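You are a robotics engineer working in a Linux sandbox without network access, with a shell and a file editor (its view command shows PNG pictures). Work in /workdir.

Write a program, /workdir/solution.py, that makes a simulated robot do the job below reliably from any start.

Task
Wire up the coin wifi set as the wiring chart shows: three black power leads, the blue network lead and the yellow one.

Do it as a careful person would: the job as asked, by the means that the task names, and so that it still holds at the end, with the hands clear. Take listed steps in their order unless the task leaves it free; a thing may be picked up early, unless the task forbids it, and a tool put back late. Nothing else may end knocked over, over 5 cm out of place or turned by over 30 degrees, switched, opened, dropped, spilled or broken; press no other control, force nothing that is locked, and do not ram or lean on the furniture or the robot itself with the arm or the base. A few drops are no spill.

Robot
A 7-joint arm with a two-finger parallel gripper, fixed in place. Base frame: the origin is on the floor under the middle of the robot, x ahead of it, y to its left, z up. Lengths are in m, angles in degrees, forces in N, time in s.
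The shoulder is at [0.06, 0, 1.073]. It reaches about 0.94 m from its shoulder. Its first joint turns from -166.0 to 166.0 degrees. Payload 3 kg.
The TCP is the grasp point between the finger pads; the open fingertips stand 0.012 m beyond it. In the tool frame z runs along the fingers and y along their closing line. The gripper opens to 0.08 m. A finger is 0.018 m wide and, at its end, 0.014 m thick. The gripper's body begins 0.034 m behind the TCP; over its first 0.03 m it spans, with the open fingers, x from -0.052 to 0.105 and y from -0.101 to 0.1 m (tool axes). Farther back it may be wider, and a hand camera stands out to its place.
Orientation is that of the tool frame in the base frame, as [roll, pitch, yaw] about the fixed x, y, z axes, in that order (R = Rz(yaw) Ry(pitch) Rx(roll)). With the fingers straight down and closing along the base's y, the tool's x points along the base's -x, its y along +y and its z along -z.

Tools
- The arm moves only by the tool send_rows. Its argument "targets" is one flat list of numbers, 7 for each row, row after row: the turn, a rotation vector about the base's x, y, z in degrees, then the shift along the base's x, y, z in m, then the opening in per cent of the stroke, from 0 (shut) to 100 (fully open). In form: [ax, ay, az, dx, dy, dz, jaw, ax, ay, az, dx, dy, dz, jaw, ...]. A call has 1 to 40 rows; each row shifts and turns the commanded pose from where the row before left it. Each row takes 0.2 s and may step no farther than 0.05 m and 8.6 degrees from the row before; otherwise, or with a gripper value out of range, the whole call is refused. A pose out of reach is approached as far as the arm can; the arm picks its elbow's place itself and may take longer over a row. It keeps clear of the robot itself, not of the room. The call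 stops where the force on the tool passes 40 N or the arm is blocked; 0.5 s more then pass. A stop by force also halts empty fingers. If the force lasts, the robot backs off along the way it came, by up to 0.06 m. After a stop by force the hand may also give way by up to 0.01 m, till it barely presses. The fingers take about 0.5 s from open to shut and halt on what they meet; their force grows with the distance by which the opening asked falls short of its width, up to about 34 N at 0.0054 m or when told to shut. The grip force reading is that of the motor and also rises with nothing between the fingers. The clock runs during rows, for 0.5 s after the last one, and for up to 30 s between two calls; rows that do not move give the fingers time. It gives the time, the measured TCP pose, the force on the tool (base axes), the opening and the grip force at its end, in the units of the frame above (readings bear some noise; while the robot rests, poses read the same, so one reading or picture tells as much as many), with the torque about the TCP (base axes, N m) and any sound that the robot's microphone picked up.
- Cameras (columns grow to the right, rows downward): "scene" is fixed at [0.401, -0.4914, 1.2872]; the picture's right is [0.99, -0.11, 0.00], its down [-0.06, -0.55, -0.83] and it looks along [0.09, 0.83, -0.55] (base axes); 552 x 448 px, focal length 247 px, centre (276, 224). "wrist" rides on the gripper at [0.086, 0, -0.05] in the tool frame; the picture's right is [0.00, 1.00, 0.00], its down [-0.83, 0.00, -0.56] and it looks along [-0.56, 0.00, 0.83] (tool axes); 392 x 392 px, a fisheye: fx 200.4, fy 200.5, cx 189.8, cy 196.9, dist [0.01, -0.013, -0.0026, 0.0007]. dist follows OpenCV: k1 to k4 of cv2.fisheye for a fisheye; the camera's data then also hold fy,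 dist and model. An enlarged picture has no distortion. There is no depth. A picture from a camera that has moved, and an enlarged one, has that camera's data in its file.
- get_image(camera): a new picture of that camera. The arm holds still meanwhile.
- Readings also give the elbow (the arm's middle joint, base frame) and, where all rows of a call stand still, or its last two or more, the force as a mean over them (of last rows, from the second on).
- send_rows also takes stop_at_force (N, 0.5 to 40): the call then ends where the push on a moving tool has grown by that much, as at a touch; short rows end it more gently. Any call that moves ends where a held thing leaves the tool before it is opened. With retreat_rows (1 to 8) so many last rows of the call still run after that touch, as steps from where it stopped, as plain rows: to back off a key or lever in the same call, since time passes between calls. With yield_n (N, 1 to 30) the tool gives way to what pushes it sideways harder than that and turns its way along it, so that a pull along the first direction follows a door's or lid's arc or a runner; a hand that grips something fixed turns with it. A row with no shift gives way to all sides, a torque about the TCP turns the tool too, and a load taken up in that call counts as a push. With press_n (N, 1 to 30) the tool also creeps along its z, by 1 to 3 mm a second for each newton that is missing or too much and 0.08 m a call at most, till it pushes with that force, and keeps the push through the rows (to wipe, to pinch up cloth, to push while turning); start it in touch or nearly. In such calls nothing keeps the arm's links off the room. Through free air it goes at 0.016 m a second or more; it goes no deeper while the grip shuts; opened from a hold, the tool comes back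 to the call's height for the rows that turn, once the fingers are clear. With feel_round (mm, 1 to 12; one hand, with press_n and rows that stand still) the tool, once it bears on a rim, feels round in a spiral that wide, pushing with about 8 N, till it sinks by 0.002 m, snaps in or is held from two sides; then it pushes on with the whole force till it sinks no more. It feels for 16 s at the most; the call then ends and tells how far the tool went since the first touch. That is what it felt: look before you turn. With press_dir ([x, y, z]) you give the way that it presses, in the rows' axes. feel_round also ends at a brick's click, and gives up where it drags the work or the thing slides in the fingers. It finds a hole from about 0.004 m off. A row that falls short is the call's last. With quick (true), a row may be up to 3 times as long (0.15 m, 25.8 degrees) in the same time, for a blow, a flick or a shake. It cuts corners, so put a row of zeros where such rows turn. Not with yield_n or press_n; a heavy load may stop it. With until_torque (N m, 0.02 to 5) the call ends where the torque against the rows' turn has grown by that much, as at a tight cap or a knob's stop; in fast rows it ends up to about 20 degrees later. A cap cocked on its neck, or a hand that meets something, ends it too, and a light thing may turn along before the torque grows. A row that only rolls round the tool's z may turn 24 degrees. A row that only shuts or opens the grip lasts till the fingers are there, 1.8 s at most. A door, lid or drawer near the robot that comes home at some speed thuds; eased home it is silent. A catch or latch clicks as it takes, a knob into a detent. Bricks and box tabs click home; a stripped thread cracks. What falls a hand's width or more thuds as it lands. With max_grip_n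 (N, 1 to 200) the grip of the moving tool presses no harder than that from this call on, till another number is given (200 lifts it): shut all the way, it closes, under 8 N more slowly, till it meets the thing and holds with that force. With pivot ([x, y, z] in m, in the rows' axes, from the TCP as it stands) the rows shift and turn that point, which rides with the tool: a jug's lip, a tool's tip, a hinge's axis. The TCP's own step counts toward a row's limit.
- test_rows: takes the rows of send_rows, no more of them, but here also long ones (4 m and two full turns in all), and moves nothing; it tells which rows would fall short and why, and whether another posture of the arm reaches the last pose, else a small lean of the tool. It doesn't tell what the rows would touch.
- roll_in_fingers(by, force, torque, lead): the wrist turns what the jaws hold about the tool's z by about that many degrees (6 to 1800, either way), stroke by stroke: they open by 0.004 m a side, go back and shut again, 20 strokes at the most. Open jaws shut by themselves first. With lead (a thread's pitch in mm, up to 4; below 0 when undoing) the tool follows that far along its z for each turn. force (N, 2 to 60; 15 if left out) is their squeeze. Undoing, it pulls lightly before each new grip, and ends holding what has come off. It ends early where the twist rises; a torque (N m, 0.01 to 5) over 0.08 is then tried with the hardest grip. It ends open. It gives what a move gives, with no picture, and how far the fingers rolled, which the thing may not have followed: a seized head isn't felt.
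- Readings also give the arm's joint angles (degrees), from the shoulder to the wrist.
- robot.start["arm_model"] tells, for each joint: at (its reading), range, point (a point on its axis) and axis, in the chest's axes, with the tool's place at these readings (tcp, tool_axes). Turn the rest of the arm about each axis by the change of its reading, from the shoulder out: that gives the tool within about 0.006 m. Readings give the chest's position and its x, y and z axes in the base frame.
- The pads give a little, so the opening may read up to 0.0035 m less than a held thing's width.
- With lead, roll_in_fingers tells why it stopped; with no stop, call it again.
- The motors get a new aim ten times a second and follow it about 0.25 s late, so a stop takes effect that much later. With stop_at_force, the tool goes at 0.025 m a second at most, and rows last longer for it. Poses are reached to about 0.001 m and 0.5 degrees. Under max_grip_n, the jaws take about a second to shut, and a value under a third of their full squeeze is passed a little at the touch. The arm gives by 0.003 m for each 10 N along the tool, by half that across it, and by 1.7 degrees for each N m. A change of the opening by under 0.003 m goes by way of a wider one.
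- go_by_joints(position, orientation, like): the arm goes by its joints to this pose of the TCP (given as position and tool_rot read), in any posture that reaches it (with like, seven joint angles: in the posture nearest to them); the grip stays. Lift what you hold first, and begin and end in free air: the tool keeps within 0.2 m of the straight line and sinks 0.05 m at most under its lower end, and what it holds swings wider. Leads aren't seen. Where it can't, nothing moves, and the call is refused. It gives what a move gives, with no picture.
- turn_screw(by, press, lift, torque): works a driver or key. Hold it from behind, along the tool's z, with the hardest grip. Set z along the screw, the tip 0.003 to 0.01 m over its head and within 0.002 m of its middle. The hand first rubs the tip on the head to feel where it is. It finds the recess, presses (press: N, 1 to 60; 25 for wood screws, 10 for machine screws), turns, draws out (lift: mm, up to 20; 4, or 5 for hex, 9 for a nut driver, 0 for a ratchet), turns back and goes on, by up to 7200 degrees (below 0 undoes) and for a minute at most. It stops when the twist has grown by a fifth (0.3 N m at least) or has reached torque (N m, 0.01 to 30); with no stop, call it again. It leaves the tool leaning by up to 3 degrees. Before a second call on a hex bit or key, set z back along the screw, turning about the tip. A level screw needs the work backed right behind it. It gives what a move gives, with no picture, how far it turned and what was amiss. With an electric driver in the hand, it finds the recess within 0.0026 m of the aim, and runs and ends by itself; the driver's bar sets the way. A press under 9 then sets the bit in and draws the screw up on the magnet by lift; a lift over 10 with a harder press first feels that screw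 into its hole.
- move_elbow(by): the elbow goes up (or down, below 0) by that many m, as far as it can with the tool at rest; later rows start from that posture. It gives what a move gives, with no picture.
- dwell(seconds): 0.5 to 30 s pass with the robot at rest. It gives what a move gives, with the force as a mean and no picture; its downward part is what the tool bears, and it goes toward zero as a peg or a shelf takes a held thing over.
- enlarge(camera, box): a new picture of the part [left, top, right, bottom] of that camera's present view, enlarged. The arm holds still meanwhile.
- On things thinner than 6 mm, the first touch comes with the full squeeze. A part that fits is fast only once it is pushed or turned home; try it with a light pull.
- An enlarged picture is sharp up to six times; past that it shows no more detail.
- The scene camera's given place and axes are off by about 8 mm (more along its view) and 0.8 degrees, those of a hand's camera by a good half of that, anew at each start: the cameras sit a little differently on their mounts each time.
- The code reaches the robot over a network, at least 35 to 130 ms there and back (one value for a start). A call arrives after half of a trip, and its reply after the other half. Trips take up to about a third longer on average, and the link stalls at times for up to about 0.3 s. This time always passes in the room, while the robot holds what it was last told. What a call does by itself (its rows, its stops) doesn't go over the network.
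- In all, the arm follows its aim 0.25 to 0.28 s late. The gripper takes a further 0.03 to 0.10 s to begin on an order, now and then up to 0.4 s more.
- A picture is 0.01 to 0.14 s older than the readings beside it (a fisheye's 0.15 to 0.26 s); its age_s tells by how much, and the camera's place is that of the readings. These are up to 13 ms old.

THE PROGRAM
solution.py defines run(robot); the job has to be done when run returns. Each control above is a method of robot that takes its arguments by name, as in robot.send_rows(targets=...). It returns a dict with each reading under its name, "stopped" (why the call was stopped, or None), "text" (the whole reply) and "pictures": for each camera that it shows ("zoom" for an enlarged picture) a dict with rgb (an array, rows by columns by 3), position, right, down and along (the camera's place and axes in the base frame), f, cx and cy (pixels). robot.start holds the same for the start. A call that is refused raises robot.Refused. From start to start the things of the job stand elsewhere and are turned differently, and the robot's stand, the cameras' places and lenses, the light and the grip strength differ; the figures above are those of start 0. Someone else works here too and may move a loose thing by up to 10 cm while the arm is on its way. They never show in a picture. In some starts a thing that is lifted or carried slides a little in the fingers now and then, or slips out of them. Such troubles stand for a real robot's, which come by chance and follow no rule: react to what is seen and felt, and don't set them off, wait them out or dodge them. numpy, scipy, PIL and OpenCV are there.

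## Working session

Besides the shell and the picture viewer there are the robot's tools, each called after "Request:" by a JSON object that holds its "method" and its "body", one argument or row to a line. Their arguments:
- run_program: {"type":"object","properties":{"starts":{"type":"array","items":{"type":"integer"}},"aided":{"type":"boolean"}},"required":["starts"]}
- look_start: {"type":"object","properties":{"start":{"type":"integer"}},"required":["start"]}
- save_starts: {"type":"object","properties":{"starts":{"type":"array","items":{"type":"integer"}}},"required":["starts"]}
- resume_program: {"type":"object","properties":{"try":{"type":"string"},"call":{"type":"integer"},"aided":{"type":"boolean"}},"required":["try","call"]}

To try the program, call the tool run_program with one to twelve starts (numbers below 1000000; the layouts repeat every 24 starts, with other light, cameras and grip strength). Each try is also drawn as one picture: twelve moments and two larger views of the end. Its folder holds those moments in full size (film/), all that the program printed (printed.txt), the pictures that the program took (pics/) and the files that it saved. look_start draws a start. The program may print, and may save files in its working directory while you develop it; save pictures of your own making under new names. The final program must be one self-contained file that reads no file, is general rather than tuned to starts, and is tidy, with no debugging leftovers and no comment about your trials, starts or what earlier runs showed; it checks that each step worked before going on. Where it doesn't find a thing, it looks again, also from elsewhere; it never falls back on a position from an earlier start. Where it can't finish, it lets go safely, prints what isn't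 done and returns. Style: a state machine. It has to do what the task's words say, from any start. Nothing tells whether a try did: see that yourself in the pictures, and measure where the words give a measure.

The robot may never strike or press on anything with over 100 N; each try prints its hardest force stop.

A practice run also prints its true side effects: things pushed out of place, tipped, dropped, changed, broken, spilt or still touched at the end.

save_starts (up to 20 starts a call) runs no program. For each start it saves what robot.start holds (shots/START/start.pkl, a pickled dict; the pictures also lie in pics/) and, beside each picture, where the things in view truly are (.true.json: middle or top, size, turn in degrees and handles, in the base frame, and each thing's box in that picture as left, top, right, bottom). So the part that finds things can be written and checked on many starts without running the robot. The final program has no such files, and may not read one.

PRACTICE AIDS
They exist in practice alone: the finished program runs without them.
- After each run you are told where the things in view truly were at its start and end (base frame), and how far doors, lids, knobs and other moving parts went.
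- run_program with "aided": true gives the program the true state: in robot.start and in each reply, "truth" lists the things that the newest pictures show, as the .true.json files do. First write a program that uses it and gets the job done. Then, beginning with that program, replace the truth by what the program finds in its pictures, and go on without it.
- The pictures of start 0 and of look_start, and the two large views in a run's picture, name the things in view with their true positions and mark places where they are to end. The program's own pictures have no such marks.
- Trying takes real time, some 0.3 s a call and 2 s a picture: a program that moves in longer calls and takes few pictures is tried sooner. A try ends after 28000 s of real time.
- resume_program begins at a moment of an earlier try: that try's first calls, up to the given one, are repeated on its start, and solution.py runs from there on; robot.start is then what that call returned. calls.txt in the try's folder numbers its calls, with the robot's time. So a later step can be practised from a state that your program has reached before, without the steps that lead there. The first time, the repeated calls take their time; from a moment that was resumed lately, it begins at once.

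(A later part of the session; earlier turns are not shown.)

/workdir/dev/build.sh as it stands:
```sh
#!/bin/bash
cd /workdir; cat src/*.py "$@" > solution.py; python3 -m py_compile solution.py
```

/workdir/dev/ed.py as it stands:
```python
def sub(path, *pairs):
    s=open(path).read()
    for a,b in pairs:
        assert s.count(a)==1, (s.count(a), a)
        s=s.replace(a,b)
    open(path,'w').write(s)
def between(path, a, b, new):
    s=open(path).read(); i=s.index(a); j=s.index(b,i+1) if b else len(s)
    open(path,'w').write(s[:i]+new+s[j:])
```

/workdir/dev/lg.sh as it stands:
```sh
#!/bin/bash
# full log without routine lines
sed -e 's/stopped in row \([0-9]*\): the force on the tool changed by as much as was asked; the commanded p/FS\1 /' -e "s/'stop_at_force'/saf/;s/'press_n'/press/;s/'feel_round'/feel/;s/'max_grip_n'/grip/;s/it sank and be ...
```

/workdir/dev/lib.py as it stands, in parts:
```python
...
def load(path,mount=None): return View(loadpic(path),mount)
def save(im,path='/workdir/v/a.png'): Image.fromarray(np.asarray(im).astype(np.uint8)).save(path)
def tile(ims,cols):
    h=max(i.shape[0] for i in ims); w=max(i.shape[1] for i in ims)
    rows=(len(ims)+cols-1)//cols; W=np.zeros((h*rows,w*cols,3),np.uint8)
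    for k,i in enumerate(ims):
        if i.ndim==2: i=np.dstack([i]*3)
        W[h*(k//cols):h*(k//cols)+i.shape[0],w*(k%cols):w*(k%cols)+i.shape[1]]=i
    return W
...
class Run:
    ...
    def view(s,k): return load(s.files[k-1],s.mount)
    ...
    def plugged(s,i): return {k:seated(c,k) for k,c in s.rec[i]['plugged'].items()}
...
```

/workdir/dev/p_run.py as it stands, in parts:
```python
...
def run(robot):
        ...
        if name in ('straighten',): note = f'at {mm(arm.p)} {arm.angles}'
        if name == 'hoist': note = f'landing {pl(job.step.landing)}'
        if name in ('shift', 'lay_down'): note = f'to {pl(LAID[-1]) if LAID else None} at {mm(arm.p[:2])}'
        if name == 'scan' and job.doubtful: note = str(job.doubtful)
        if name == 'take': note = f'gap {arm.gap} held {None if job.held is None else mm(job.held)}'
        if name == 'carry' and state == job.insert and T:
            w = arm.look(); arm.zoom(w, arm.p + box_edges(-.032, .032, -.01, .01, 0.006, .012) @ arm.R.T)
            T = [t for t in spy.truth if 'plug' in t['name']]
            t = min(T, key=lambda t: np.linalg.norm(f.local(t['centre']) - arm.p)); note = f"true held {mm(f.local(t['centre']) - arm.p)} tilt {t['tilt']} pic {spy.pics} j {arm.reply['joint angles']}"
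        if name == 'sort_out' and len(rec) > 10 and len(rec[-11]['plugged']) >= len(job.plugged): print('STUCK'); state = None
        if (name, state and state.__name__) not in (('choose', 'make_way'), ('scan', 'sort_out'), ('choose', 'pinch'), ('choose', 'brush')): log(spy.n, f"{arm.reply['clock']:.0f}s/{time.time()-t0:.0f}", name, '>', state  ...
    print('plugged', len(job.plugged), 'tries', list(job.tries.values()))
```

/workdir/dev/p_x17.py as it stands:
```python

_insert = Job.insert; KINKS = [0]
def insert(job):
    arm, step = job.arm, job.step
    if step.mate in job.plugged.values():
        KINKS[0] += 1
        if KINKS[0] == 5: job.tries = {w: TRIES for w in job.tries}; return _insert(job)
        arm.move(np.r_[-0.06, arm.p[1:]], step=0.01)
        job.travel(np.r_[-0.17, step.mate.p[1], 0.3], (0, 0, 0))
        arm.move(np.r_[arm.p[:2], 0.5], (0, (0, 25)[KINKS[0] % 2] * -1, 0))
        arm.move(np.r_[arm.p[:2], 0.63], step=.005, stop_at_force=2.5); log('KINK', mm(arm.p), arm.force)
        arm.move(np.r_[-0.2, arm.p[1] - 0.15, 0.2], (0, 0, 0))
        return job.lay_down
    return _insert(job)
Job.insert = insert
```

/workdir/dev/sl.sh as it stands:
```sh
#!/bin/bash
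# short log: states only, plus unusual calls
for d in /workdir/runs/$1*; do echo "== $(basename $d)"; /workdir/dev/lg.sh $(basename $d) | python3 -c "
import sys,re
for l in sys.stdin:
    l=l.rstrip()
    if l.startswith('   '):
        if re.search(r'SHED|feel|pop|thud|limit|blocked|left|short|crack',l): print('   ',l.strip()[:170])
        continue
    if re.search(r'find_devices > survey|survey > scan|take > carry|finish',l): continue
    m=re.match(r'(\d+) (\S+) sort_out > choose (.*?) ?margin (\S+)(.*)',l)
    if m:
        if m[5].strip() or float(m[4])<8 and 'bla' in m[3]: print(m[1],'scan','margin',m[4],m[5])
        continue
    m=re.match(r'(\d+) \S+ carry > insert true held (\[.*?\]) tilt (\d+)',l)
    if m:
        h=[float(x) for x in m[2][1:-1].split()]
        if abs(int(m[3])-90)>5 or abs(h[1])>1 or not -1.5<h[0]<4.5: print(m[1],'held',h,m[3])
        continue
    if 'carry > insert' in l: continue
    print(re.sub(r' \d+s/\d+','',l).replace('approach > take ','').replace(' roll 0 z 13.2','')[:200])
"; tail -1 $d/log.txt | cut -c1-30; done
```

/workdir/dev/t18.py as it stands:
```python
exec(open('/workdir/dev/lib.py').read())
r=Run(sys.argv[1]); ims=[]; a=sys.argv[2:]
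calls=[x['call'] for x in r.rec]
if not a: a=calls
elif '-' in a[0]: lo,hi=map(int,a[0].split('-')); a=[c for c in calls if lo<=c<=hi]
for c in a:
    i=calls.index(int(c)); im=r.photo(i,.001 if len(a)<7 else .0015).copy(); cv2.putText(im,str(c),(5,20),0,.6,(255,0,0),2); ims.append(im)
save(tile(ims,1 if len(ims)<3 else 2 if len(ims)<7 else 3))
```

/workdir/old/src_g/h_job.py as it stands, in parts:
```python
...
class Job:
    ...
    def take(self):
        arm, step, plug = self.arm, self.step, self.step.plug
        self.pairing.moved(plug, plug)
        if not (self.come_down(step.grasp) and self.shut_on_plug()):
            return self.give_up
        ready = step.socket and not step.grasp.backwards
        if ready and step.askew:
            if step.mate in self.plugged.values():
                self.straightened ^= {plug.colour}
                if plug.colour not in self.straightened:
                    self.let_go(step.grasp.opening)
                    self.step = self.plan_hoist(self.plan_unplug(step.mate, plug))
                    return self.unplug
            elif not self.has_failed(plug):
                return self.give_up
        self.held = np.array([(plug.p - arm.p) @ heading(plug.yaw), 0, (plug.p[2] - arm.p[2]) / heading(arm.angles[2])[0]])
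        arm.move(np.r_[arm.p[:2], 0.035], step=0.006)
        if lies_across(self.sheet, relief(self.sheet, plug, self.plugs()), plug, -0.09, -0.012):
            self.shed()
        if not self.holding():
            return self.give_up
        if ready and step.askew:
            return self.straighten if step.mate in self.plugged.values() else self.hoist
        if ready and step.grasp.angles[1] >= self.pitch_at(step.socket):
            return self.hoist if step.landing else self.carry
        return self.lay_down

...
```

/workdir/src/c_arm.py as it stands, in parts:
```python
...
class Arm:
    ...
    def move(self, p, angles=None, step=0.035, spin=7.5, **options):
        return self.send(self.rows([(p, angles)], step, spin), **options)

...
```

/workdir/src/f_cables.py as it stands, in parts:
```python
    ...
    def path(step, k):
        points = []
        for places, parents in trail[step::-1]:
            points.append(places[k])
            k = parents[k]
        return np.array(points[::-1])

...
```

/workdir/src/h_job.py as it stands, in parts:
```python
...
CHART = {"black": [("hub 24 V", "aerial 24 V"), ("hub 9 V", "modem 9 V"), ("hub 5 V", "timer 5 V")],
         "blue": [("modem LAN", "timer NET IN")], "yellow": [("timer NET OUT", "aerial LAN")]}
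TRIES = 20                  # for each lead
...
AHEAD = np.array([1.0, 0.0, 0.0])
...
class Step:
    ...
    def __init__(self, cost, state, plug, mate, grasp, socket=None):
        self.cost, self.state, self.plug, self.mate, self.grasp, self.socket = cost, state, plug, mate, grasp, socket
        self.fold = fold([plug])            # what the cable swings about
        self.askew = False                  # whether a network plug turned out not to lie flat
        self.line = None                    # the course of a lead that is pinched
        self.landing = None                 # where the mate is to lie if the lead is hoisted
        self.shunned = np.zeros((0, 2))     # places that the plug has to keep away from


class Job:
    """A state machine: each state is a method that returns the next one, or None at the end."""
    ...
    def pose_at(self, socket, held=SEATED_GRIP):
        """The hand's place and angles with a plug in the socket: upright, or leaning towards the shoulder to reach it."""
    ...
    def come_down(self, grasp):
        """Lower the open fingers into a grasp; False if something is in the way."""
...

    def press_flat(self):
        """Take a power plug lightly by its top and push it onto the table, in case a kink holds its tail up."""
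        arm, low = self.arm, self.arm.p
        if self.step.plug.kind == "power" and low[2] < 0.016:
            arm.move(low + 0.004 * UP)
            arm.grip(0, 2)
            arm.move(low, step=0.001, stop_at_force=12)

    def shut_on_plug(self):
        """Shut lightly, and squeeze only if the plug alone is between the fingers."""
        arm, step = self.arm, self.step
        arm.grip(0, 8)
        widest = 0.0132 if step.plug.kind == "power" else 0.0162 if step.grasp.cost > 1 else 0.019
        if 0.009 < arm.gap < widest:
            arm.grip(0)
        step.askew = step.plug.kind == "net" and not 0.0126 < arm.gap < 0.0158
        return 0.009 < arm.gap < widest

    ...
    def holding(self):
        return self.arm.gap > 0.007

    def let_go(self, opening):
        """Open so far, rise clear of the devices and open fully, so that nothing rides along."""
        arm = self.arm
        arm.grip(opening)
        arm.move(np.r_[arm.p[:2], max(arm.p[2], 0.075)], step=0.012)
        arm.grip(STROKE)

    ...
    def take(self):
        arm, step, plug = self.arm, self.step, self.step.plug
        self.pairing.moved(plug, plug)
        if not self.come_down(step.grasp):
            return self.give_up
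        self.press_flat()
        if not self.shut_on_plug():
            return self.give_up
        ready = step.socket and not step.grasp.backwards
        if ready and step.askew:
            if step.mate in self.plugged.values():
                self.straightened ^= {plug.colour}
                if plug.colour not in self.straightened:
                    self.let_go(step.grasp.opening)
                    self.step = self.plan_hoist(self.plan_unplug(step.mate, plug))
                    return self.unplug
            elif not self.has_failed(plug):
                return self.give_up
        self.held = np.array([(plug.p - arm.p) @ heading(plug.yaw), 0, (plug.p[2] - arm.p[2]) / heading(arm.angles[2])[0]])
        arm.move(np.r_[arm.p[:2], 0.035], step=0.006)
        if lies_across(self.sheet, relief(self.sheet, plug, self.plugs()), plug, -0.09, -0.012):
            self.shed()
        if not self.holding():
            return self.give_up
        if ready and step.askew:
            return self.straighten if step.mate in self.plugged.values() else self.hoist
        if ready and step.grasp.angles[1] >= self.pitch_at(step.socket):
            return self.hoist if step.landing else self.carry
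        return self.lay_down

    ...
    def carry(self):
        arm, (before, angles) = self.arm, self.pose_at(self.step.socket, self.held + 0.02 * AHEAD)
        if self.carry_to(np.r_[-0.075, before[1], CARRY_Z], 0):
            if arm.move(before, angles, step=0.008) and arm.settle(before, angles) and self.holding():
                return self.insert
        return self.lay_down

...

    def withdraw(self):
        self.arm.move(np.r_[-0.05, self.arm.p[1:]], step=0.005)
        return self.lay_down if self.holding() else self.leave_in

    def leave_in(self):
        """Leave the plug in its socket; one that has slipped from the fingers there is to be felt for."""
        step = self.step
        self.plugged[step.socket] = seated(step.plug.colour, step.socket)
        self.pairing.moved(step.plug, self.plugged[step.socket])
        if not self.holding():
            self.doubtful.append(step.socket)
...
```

```bash
cd /workdir && dev/sl.sh 033_start28 | cut -c1-150; python3 dev/t18.py 033_start28 110-470
```

```text
== 033_start28
48 bla(-43,195,-70|0.86) -> hub 5 V cost 2.8  roll 8 z 17.0
70 try_hold > leave_in
73 leave_in > scan
90 yel(-100,56,102|0.94) -> None cost 1.5  roll -4 z 15.5
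100 take > lay_down gap 0.0147 held [ 2.8  0.  -9.6]
105 lay_down > scan to yel(-130,80,108|-2.54) at [-130.3   78.5]
122 bla(-80,182,-70|0.84) -> timer 5 V cost 1.8  roll 4 z 16.4
KINK [-182.6  267.9  557.6] [ 0.8 -0.1 -1.5]
144 insert > lay_down
149 lay_down > scan to bla(-150,170,-85|-2.33) at [-151.   168.5]
163 choose > unplug
    173 send {} [-51.3 274.4  31. ] F [0.9 0.1 0. ] 0.0113  pop
173 unplug > hoist
180 hoist > carry landing bla(-120,-170,-87|-3.95)
187 held [4.8, 0.3, -3.0] 95
    189 send {press: 18, feel: 4} [-17.5 274.4  27.8] F [-1.1  1.1 -0.6] 0.0108 stopped in row 10: sank  snap
191 try_hold > leave_in
194 leave_in > scan
219 pinch > shift bla(-140,11,59|0.54) s 27 at [-164.7  -35.4] gap 0.0038
225 shift > scan to bla(-250,0,115|-1.48) at [-227.5  -45.8]
239 choose > unplug
    248 send {} [-50.3 274.9  34.3] F [-0.8  0.2  0.4] 0.0108  pop
248 unplug > hoist
255 hoist > carry landing bla(-130,-180,-89|-2.29)
265 held [4.8, -0.3, -8.9] 94
    267 send {press: 18, feel: 4} [-16.6 274.2  36.2] F [-0.8  0.4 -0.6] 0.0108 stopped in row 10: sank  snap
269 try_hold > leave_in
272 leave_in > scan
289 pinch > choose bla(-138,-8,39|0.76) s 36 at [-156.5   -5.8] gap 0.0132
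304 pinch > scan bla(-138,-8,39|0.76) s 180 at [-138.1  117. ] gap 0.0799
329 pinch > shift bla(-138,-8,39|0.75) s 204 at [-146.9  137.5] gap 0.0038
337 shift > scan to bla(-160,-90,-84|-1.32) at [-164.5   30.5]
354 bla(-125,-30,103|0.53) -> timer 5 V cost 10.2  roll 0 z 16.6
360 take > give_up gap 0.0132 held [ 4.  0. -7.]
363 give_up > scan
377 choose > unplug
    387 send {} [-49.1 275.1  31.2] F [0.  0.1 0. ] 0.0112  pop
387 unplug > hoist
394 hoist > carry landing bla(-130,-180,-89|-2.27)
405 try_hold > leave_in
408 leave_in > scan
421 choose > unplug
    431 send {} [-51.3 275.2  32.5] F [0.6 0.3 0.5] 0.0108  pop
431 unplug > hoist
438 hoist > carry landing bla(-130,-180,-89|-2.30)
451 try_hold > leave_in
454 leave_in > scan
468 sort_out > None bla(-248,140,-101|0.80) bla(-232,124,-104|0.69) bla(-105,-25,94|0.59) bla(-210,59,88|0.55) bla(-224,61,90|0.52) blu(-115,308,-87|0
468 771s/824 sort_out > None b
```

View /workdir/v/a.png

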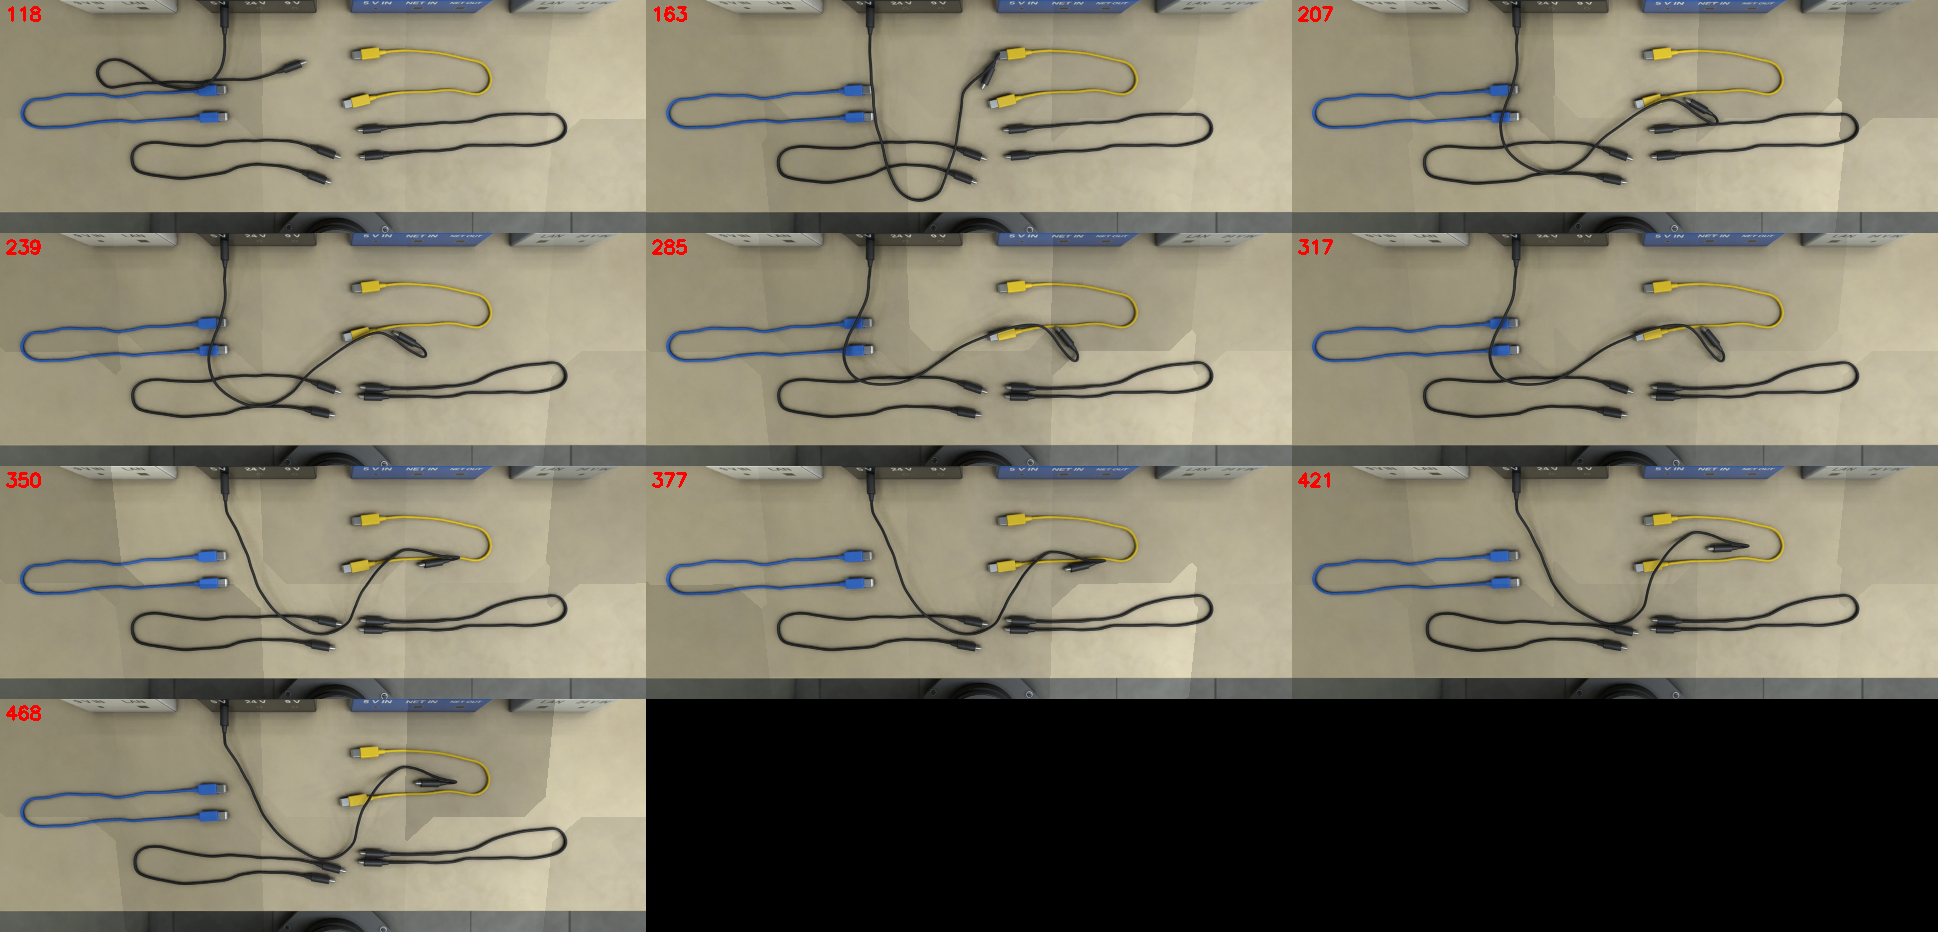

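```bash
cd /workdir && python3 - <<'E'
exec(open('dev/ed.py').read())
between('src/h_job.py','    def press_flat(self):','    def shut_on_plug(self):','')
sub('src/h_job.py',('''        if not self.come_down(step.grasp):
            return self.give_up
        self.press_flat()
        if not self.shut_on_plug():
            return self.give_up
''','''        if not (self.come_down(step.grasp) and self.shut_on_plug()):
            return self.give_up
'''),('''        self.line = None   ''','''        self.droop = 0                      # how far the tip of a power plug is taken to point down in the fingers
        self.line = None   '''),
('''        arm, (before, angles) = self.arm, self.pose_at(self.step.socket, self.held + 0.02 * AHEAD)
''','''        arm, (before, angles) = self.arm, self.pose_at(self.step.socket, self.held + 0.02 * AHEAD)
        angles[1] = min(angles[1] + self.step.droop, 27)
'''),('''    def withdraw(self):
        self.arm.move(np.r_[-0.05, self.arm.p[1:]], step=0.005)
        return self.lay_down if self.holding() else self.leave_in
''','''    def withdraw(self):
        """Back off. A kink may have held a power plug's tail up on the table, so that one is tried again with its tip raised."""
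        self.arm.move(np.r_[-0.05, self.arm.p[1:]], step=0.005)
        if not self.holding():
            return self.leave_in
        if self.step.plug.kind == "power" and not self.step.droop:
            self.step.droop, self.held = 20, self.held + [0.0015, 0, 0.004]
            return self.carry
        return self.lay_down
'''))
sub('dev/p_x17.py',("    if step.mate in job.plugged.values():\n        KINKS[0] += 1\n        if KINKS[0] == 5: job.tries = {w: TRIES for w in job.tries}; return _insert(job)\n","    if step.mate in job.plugged.values() and TILT[0] > 78 and not step.droop and step.plug.kind == 'power' and KINKS[0] < 9:\n        KINKS[0] += 1\n"),("KINKS = [0]","KINKS = [0]; TILT = [90]"),("(0, (0, 25)[KINKS[0] % 2] * -1, 0)","(0, -25, 0)"),("stop_at_force=2.5","stop_at_force=1.5"),("    return _insert(job)\nJob","    if len(job.plugged) == 3: job.tries = {w: TRIES for w in job.tries}\n    return _insert(job)\nJob"))
sub('dev/p_run.py',("""note = f"true held""","""globals().get('TILT', [0])[0] = t['tilt']; note = f"true held"""))
E
sed -i 's/take > carry|finish/take > carry|finish|> leave_in|leave_in > scan/' dev/sl.sh; dev/build.sh dev/p_run.py dev/p_x17.py
```

```text
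(no output)
```

Request:
{"method": "run_program", "body": {
  "starts": [26,31,35,46],
  "aided": true
}}

```text
start 26: the program ran to its end; ended at 942 s after 650 calls; force stops 0; side effects: none; picture: runs/034_start26/film.png
truly, at the start (base frame, m): power lead middle [0.319, 0.554, 0.742]; power plug middle [0.442, 0.45, 0.746], turned -123.0 degrees; power plug middle [0.464, 0.483, 0.746], turned -123.0 degrees; power lead middle [0.448, 0.164, 0.739]; power plug middle [0.384, 0.312, 0.746], turned 15.0 degrees; power plug middle [0.423, 0.323, 0.746], turned 15.0 degrees; power lead middle [0.1, 0.545, 0.742]; power plug middle [0.214, 0.427, 0.746], turned -129.0 degrees; power plug middle [0.232, 0.459, 0.746], turned -123.0 degrees; blue network lead middle [0.122, 0.579, 0.744]; blue network plug middle [0.26, 0.501, 0.746], turned -118.0 degrees; blue network plug middle [0.275, 0.538, 0.746], turned -112.0 degrees; yellow network lead middle [0.389, 0.318, 0.743]; yellow network plug middle [0.346, 0.423, 0.746], turned 12.0 degrees; yellow network plug middle [0.385, 0.432, 0.746], turned 12.0 degrees
truly, at the end (base frame, m): power lead middle [0.268, 0.468, 0.757]; power plug middle [0.325, 0.423, 0.749], turned 148.0 degrees; power plug middle [0.378, 0.604, 0.766], turned -45.0 degrees; power lead middle [0.596, 0.144, 0.75]; power plug middle [0.626, 0.115, 0.754], turned -112.0 degrees; power plug middle [0.738, 0.246, 0.766], turned -44.0 degrees; power lead middle [0.107, 0.537, 0.742]; power plug middle [0.223, 0.422, 0.746], turned -129.0 degrees; power plug middle [0.231, 0.438, 0.746], turned -137.0 degrees; blue network lead middle [0.122, 0.578, 0.744]; blue network plug middle [0.261, 0.502, 0.746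], turned -116.0 degrees; blue network plug middle [0.275, 0.537, 0.746], turned -112.0 degrees; yellow network lead middle [0.389, 0.319, 0.743]; yellow network plug middle [0.347, 0.424, 0.746], turned 11.0 degrees; yellow network plug middle [0.384, 0.434, 0.746], turned 12.0 degrees
STUCK
plugged 2 tries [3, 0, 11, 0, 0]

start 31: the program ran to its end; ended at 883 s after 546 calls; force stops 0; side effects: none; picture: runs/034_start31/film.png
truly, at the start (base frame, m): power lead middle [0.143, 0.647, 0.744]; power plug middle [0.243, 0.526, 0.746], turned -143.0 degrees; power plug middle [0.275, 0.55, 0.746], turned -143.0 degrees; power lead middle [0.377, 0.293, 0.744]; power plug middle [0.221, 0.351, 0.746], turned 58.0 degrees; power plug middle [0.244, 0.372, 0.746], turned 69.0 degrees; power lead middle [-0.047, 0.552, 0.742]; power plug middle [0.067, 0.438, 0.746], turned -128.0 degrees; power plug middle [0.092, 0.47, 0.746], turned -128.0 degrees; blue network lead middle [0.118, 0.609, 0.742]; blue network plug middle [0.188, 0.467, 0.746], turned -146.0 degrees; blue network plug middle [0.222, 0.489, 0.746], turned -146.0 degrees; yellow network lead middle [0.343, 0.332, 0.743]; yellow network plug middle [0.276, 0.421, 0.746], turned 22.0 degrees; yellow network plug middle [0.312, 0.446, 0.746], turned 29.0 degrees
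truly, at the end (base frame, m): power lead middle [0.15, 0.433, 0.747]; power plug middle [0.202, 0.641, 0.766], turned -45.0 degrees; power plug middle [0.267, 0.352, 0.748], turned 87.0 degrees; power lead middle [0.41, 0.293, 0.743]; power plug middle [0.262, 0.258, 0.746], turned 83.0 degrees; power plug middle [0.246, 0.371, 0.746], turned 69.0 degrees; power lead middle [-0.027, 0.618, 0.755]; power plug middle [0.061, 0.549, 0.746], turned -128.0 degrees; power plug middle [0.078, 0.764, 0.767], turned -45.0 degrees; blue network lead middle [0.118, 0.609, 0.742]; blue network plug middle [0.188, 0.467, 0.746], turned -147.0 degrees; blue network plug middle [0.221, 0.488, 0.746], turned -149.0 degrees; yellow network lead middle [0.343, 0.333, 0.743]; yellow network plug middle [0.276, 0.421, 0.746], turned 22.0 degrees; yellow network plug middle [0.312, 0.445, 0.746], turned 28.0 degrees
STUCK
plugged 2 tries [1, 13, 4, 0, 0]

start 35: the program ran to its end; ended at 644 s after 443 calls; force stops 0; side effects: none; picture: runs/034_start35/film.png
truly, at the start (base frame, m): power lead middle [0.137, 0.555, 0.746]; power plug middle [0.267, 0.464, 0.746], turned 52.0 degrees; power plug middle [0.288, 0.5, 0.746], turned 68.0 degrees; power lead middle [0.442, 0.25, 0.742]; power plug middle [0.348, 0.381, 0.746], turned 29.0 degrees; power plug middle [0.383, 0.4, 0.746], turned 29.0 degrees; power lead middle [0.204, 0.378, 0.742]; power plug middle [0.312, 0.276, 0.746], turned -148.0 degrees; power plug middle [0.346, 0.297, 0.746], turned -148.0 degrees; blue network lead middle [0.081, 0.568, 0.743]; blue network plug middle [0.166, 0.43, 0.746], turned -141.0 degrees; blue network plug middle [0.175, 0.45, 0.746], turned -141.0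 degrees; yellow network lead middle [0.487, 0.212, 0.744]; yellow network plug middle [0.409, 0.295, 0.746], turned 34.0 degrees; yellow network plug middle [0.443, 0.317, 0.746], turned 34.0 degrees
truly, at the end (base frame, m): power lead middle [0.179, 0.468, 0.757]; power plug middle [0.379, 0.464, 0.765], turned 135.0 degrees; power plug middle [0.184, 0.658, 0.766], turned 136.0 degrees; power lead middle [0.566, -0.004, 0.751]; power plug middle [0.51, 0.021, 0.746], turned 45.0 degrees; power plug middle [0.667, 0.175, 0.767], turned -45.0 degrees; power lead middle [0.199, 0.404, 0.747]; power plug middle [0.312, 0.276, 0.746], turned -148.0 degrees; power plug middle [0.308, 0.535, 0.766], turned -45.0 degrees; blue network lead middle [0.063, 0.456, 0.749]; blue network plug middle [0.176, 0.43, 0.749], turned -57.0 degrees; blue network plug middle [0.144, 0.472, 0.75], turned -169.0 degrees; yellow network lead middle [0.578, 0.187, 0.756]; yellow network plug middle [0.477, 0.237, 0.747], turned -21.0 degrees; yellow network plug middle [0.487, 0.246, 0.747], turned 118.0 degrees
Not done: the black lead from hub 24 V to aerial 24 V.
Not done: the black lead from hub 5 V to timer 5 V.
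Not done: the blue lead from modem LAN to timer NET IN.
Not done: the yellow lead from timer NET OUT to aerial LAN.
plugged 4 tries [20, 20, 20, 20, 20]

start 46: the program ran to its end; ended at 1089 s after 751 calls; force stops 0; side effects: none; picture: runs/034_start46/film.png
truly, at the start (base frame, m): power lead middle [0.559, 0.489, 0.742]; power plug middle [0.529, 0.341, 0.746], turned 158.0 degrees; power plug middle [0.566, 0.326, 0.746], turned 158.0 degrees; power lead middle [0.487, 0.011, 0.743]; power plug middle [0.386, 0.137, 0.746], turned 20.0 degrees; power plug middle [0.426, 0.158, 0.746], turned 41.0 degrees; power lead middle [0.333, 0.455, 0.742]; power plug middle [0.344, 0.293, 0.746], turned -168.0 degrees; power plug middle [0.383, 0.301, 0.746], turned -168.0 degrees; blue network lead middle [0.495, 0.359, 0.742]; blue network plug middle [0.536, 0.215, 0.746], turned -173.0 degrees; blue network plug middle [0.576, 0.22, 0.746], turned -173.0 degrees; yellow network lead middle [0.469, 0.12, 0.743]; yellow network plug middle [0.442, 0.231, 0.746], turned 3.0 degrees; yellow network plug middle [0.482, 0.232, 0.746], turned 2.0 degrees
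truly, at the end (base frame, m): power lead middle [0.388, 0.311, 0.755]; power plug middle [0.375, 0.204, 0.748], turned 40.0 degrees; power plug middle [0.595, 0.36, 0.767], turned -90.0 degrees; power lead middle [0.488, 0.01, 0.743]; power plug middle [0.386, 0.135, 0.746], turned 21.0 degrees; power plug middle [0.426, 0.158, 0.746], turned 41.0 degrees; power lead middle [0.522, 0.33, 0.754]; power plug middle [0.595, 0.535, 0.766], turned -89.0 degrees; power plug middle [0.596, 0.26, 0.767], turned -76.0 degrees; blue network lead middle [0.485, 0.353, 0.742]; blue network plug middle [0.537, 0.215, 0.746], turned -173.0 degrees; blue network plug middle [0.576, 0.22, 0.746], turned -171.0 degrees; yellow network lead middle [0.469, 0.12, 0.743]; yellow network plug middle [0.442, 0.231, 0.746], turned 5.0 degrees; yellow network plug middle [0.482, 0.232, 0.746], turned 3.0 degrees
STUCK
plugged 3 tries [0, 8, 14, 0, 0]
```

```bash
cd /workdir && for s in 26 31 35 46; do echo == $s; grep -E "KINK|true held|RAISED|MISSING|feel_round|insert > (try|with)" runs/034_start$s/log.txt | sed -E 's/ [0-9]+s\/[0-9]+//; s/ pic .*//; s/sort_out > choose .*margin/scan/; s/KINK.*/KINK/; s/send .*feel_round/feel/; s/carry > insert true//' | cut -c1-110 | paste -sd'|' | sed 's/  */ /g'; done;  python3 dev/t18.py 034_start26 250-650
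```

```text
== 26
67 held [ 2. 0.4 -10.1] tilt 90|68 insert > try_hold |110 held [ 2.5 -0.3 -11.4] tilt 90|KINK|133 scan 22.7 RAISED [([-123.3, -311.5, 10.6], 66)]|165 scan 14.0 RAISED [([-185.5, -246.4, 13.6], 57)] MISSING|188 held [ 3. 0.2 -11.6] tilt 90|189 insert > try_hold |207 scan 14.0 RAISED [([-185.5, -246.4, 13.6], 57)] MISSING|227 held [ 2.2 -0.2 -10.9] tilt 90|KINK|250 scan 14.0 RAISED [([-240.4, 135.5, 9.6], 88), ([-185.5, -246.4, 13.6], 57)] MISSING|274 held [ 3.5 -0.3 -5.8] tilt 88|275 insert > try_hold |293 scan 13.9 RAISED [([-185.5, -246.4, 13.6], 57)] MISSING|312 held [ 1.1 0.4 -10.8] tilt 91|KINK|335 scan 13.9 RAISED [([-185.5, -246.4, 13.6], 57)] MISSING|354 held [ 2.2 -0.1 -8.2] tilt 91|KINK|377 scan 13.9 RAISED [([-185.5, -246.4, 13.6], 57)] MISSING|400 held [ 0. 0. -8.] tilt 90|KINK|423 scan 13.9 RAISED [([-185.5, -246.4, 13.6], 57)] MISSING|438 held [ 1.8 0.2 -7.3] tilt 91|KINK|461 scan 13.9 RAISED [([-185.5, -246.4, 13.6], 57)] MISSING|483 held [ 1.8 0.6 -8. ] tilt 91|KINK|507 scan 13.7 RAISED [([-185.5, -246.4, 13.6], 57)] MISSING|530 held [-1.2 -0.2 -8.1] tilt 91|KINK|554 scan 13.6 RAISED [([-185.5, -246.4, 13.6], 57)] MISSING|575 held [ 3.4 -0.3 -11. ] tilt 91|KINK|598 scan 13.4 RAISED [([-185.5, -246.4, 13.6], 57)] MISSING|615 held [ 6.8 0.3 -6.6] tilt 107| 617 feel': 4} [-27.7 59. 35.1] F [-8.4 0.8 0.6] 0.0107 | 618 feel': 7} [-27.6 58.3 41.1] F [-9.9 2.7 0.5] 0.0107 |618 insert > withdraw |628 held [ 8.1 -0. -4.2] tilt 129| 630 feel': 4} [-18.7 57.1 25.8] F [-9.3 -3.7 8.6] 0.0108 | 631 feel': 7} [-17.6 59.7 29.4] F [-6.5 -2.7 0.2] 0.0108 |631 insert > withdraw |650 sort_out > None bla(-180,185,12|0.73) bla(-236,263,-94|0.53) bla(-253,258,-86|0.48) blu(-136,304,-66|0.86)
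== 31
75 held [ 0.9 -0.1 -12.5] tilt 92|76 insert > try_hold |116 held [ 2. -0. -8.4] tilt 90|117 insert > try_hold |154 held [ 1.6 -0.3 -7.9] tilt 90|KINK|196 held [ 2. -0.3 -9.3] tilt 90|KINK|222 scan 25.0 RAISED [([-218.8, 164.0, 11.2], 63)] MISSING|259 scan 16.4 RAISED [([-218.8, 164.0, 11.2], 63)] MISSING|298 scan 1.6 RAISED [([-218.8, 164.0, 11.2], 63)] MISSING|333 held [ 2. -0.3 -8.1] tilt 94|334 insert > try_hold |352 scan 11.9 RAISED [([-218.8, 164.0, 11.2], 63)] MISSING|373 held [ 2.1 -0.1 -8.3] tilt 90|KINK|396 scan 11.9 RAISED [([-218.1, 163.3, 11.2], 62)] MISSING|419 held [ 3. -0.1 -8.2] tilt 90|KINK|442 scan 11.9 RAISED [([-218.1, 163.3, 11.2], 63)] MISSING|470 scan 25.0 RAISED [([-217.4, 162.6, 10.2], 73)]|501 scan 23.2 RAISED [([-237.1, 214.9, 10.2], 66)]|527 held [ 4.2 0.2 -6.5] tilt 90|528 insert > try_hold 
== 35
64 held [ 3.3 -0.4 -11.5] tilt 90|65 insert > try_hold |99 held [ 2.2 0.4 -9.2] tilt 91|KINK|122 scan 22.7 SIDE [[-191.4, 301.5]] RAISED [([-225.3, 363.8, 9.7], 99)]|142 held [ 2.1 0.1 -5.1] tilt 77| 144 feel': 4} [-18.5 175.3 36.2] F [-0.8 1. -0.1] 0.0107 stopped in row 10: it sank and bears again,| 145 feel': 7} [-17.9 175.4 37.1] F [-0.9 -1.6 0.1] 0.0107 stopped in row 10: it sank and bears again,|145 insert > withdraw |155 held [ 4. 0.4 -4.3] tilt 98| 157 feel': 4} [-17.5 174.7 28. ] F [-1.6 1.1 -0.2] 0.0107 stopped in row 10: it sank and bears again,|157 insert > try_hold |175 scan 22.7 SIDE [[-186.5, 296.6]] RAISED [([-178.0, 347.5, 9.7], 95)]|197 held [ 1.7 -0.1 -11. ] tilt 91|198 insert > try_hold |216 scan 20.0 SIDE [[-186.5, 296.6]] RAISED [([-178.0, 347.5, 9.7], 95)]|234 held [ 3. -0.1 -9.7] tilt 90|KINK|258 scan 19.9 SIDE [[-186.5, 296.6], [-105.9, -47.1], [-91.0, -46.4]] RAISED [([-178.0, 347.5, 9.7], 95)]|281 held [ 1.6 0.1 -6.7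] tilt 84|KINK|304 scan 19.8 SIDE [[-186.5, 296.6], [-105.9, -48.5], [-91.0, -47.8]] RAISED [([-178.0, 347.5, 9.7], 95)]|328 held [ 2.1 0.4 -7.9] tilt 90|KINK|351 scan 19.7 SIDE [[-186.5, 296.6], [-103.8, -53.4], [-90.3, -55.6]] RAISED [([-178.0, 347.5, 9.7], 95)]|378 held [ 2.8 -0.1 -7.2] tilt 90|KINK|403 scan 19.5 SIDE [[-186.5, 296.6], [-103.8, -54.8], [-90.3, -55.6]] RAISED [([-178.0, 347.5, 9.7], 95)]|424 held [ 2.8 -0.2 -7.2] tilt 91|425 insert > try_hold |443 scan 19.7 SIDE [[-180.1, 294.5], [-103.8, -54.8], [-90.3, -55.6]] RAISED [([-173.0, 346.8, 9.7], 95)]
== 46
65 held [ 1.8 -0.2 -7.5] tilt 89|66 insert > try_hold |104 held [ 1.7 0.1 -7.8] tilt 90|KINK|237 held [ 6.6 -0.4 -8.9] tilt 77| 239 feel': 4} [-23. 175.3 38.9] F [-1.1 -0.4 -1. ] 0.0109 stopped in row 10: it sank and bears again,| 240 feel': 7} [-19. 176.6 36.2] F [ 0.2 0.2 -1.5] 0.0107 stopped in row 10: it sank and bears again,|240 insert > try_hold |288 held [ 2.3 -0.2 -12.1] tilt 95|289 insert > try_hold |331 held [ 1.8 0.2 -11.4] tilt 89|KINK|376 held [ 1.6 0.2 -8. ] tilt 90|KINK|453 held [ 3.4 0.1 -5.5] tilt 100| 455 feel': 4} [-16. 275.7 32.9] F [-0.6 1. 0.1] 0.0111 stopped in row 10: it sank and bears again,|455 insert > try_hold |505 held [ 7.8 0.3 -5.6] tilt 81|KINK|550 held [ 3.4 0.4 -8.3] tilt 90|KINK|595 held [ 2.7 -0.1 -7.5] tilt 90|KINK|640 held [ 4.5 -0. -9.4] tilt 87|KINK|682 held [ 2.7 0.1 -7.8] tilt 94|KINK|728 held [ 1.6 -0. -6.1] tilt 97|KINK
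```

View /workdir/v/a.png

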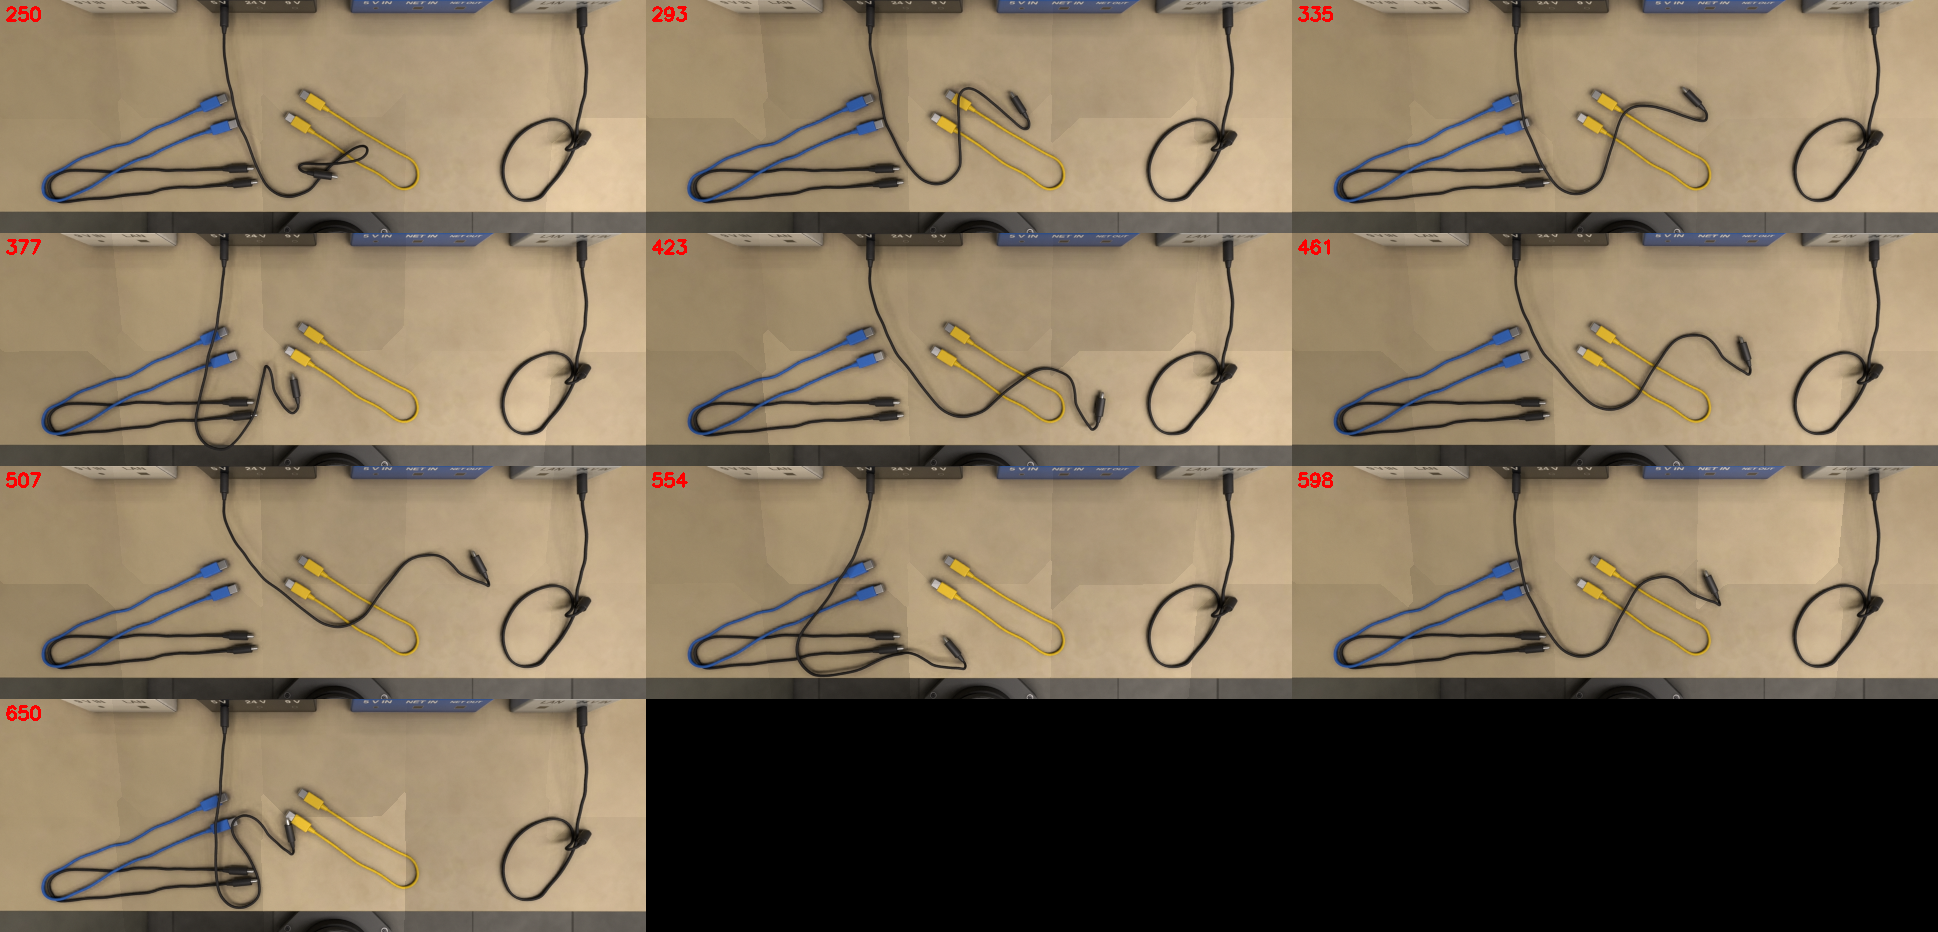

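```bash
cd /workdir && python3 - <<'E'
exec(open('dev/ed.py').read())
between('src/h_job.py','    def finish(self):',None,'''    def break_off(self):
        """Put down whatever is held, and get clear of it."""
        arm = self.arm
        if arm.opening < 0.005:
            arm.move(np.r_[min(arm.p[0], -0.1), arm.p[1:]], step=0.005)
            arm.move(np.r_[arm.p[:2], 0.02], (arm.angles[0], 0, 0), stop_at_force=3)
        self.let_go(0.024)
        return self.finish

    def finish(self):
        for colour, wires in CHART.items():
            for a, b in filter(self.empty, wires):
                print(f"Not done: the {colour} lead from {a} to {b}.")


def run(robot):
    job = Job(robot)
    state = job.find_devices
    while state:
        try:
            state = state()
        except robot.Refused as refusal:
            print("The robot refused a call:", refusal)
            state = job.finish if state == job.break_off else job.break_off
''')
E
ls shots | wc -l; ls shots/3/pics; python3 -c "
import json; d=json.load(open('shots/3/pics/000_scene.true.json')); 
T=d if isinstance(d,list) else d.get('things',d)
print([t['name'] for t in T])"
cat > dev/t54.py <<'E'
exec(open('/workdir/dev/lib.py').read())
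best={}
for d in sorted(glob.glob('/workdir/runs/0*')):
    if os.path.exists(d+'/rec.pkl'): best[int(d.split('start')[1])%24]=os.path.basename(d)
print(sorted(best))
ims=[]
for k in sorted(best):
    R=Run(best[k]); v=load(f'/workdir/runs/{best[k]}/pics/000_scene') if os.path.exists(f'/workdir/runs/{best[k]}/pics/000_scene.png') else load(f'/workdir/shots/{k}/pics/000_scene')
    ims.append((k,R,v))
k,R,v=ims[0]
save(tile([R.view(i).rgb for i in range(1,21)],5))
E
python3 dev/t54.py
```

```text
24
000_scene.json
000_scene.png
000_scene.true.json
000_wrist.json
000_wrist.png
000_wrist.true.json
['power lead', 'power plug', 'power plug', 'power lead', 'power plug', 'power plug', 'power lead', 'power plug', 'power plug', 'blue network lead', 'blue network plug', 'blue network plug', 'yellow network lead', 'yellow network plug', 'yellow network plug']
[0, 1, 2, 3, 4, 5, 6, 7, 8, 9, 10, 11, 12, 13, 14, 15, 16, 17, 18, 19, 20, 21, 22, 23]
```

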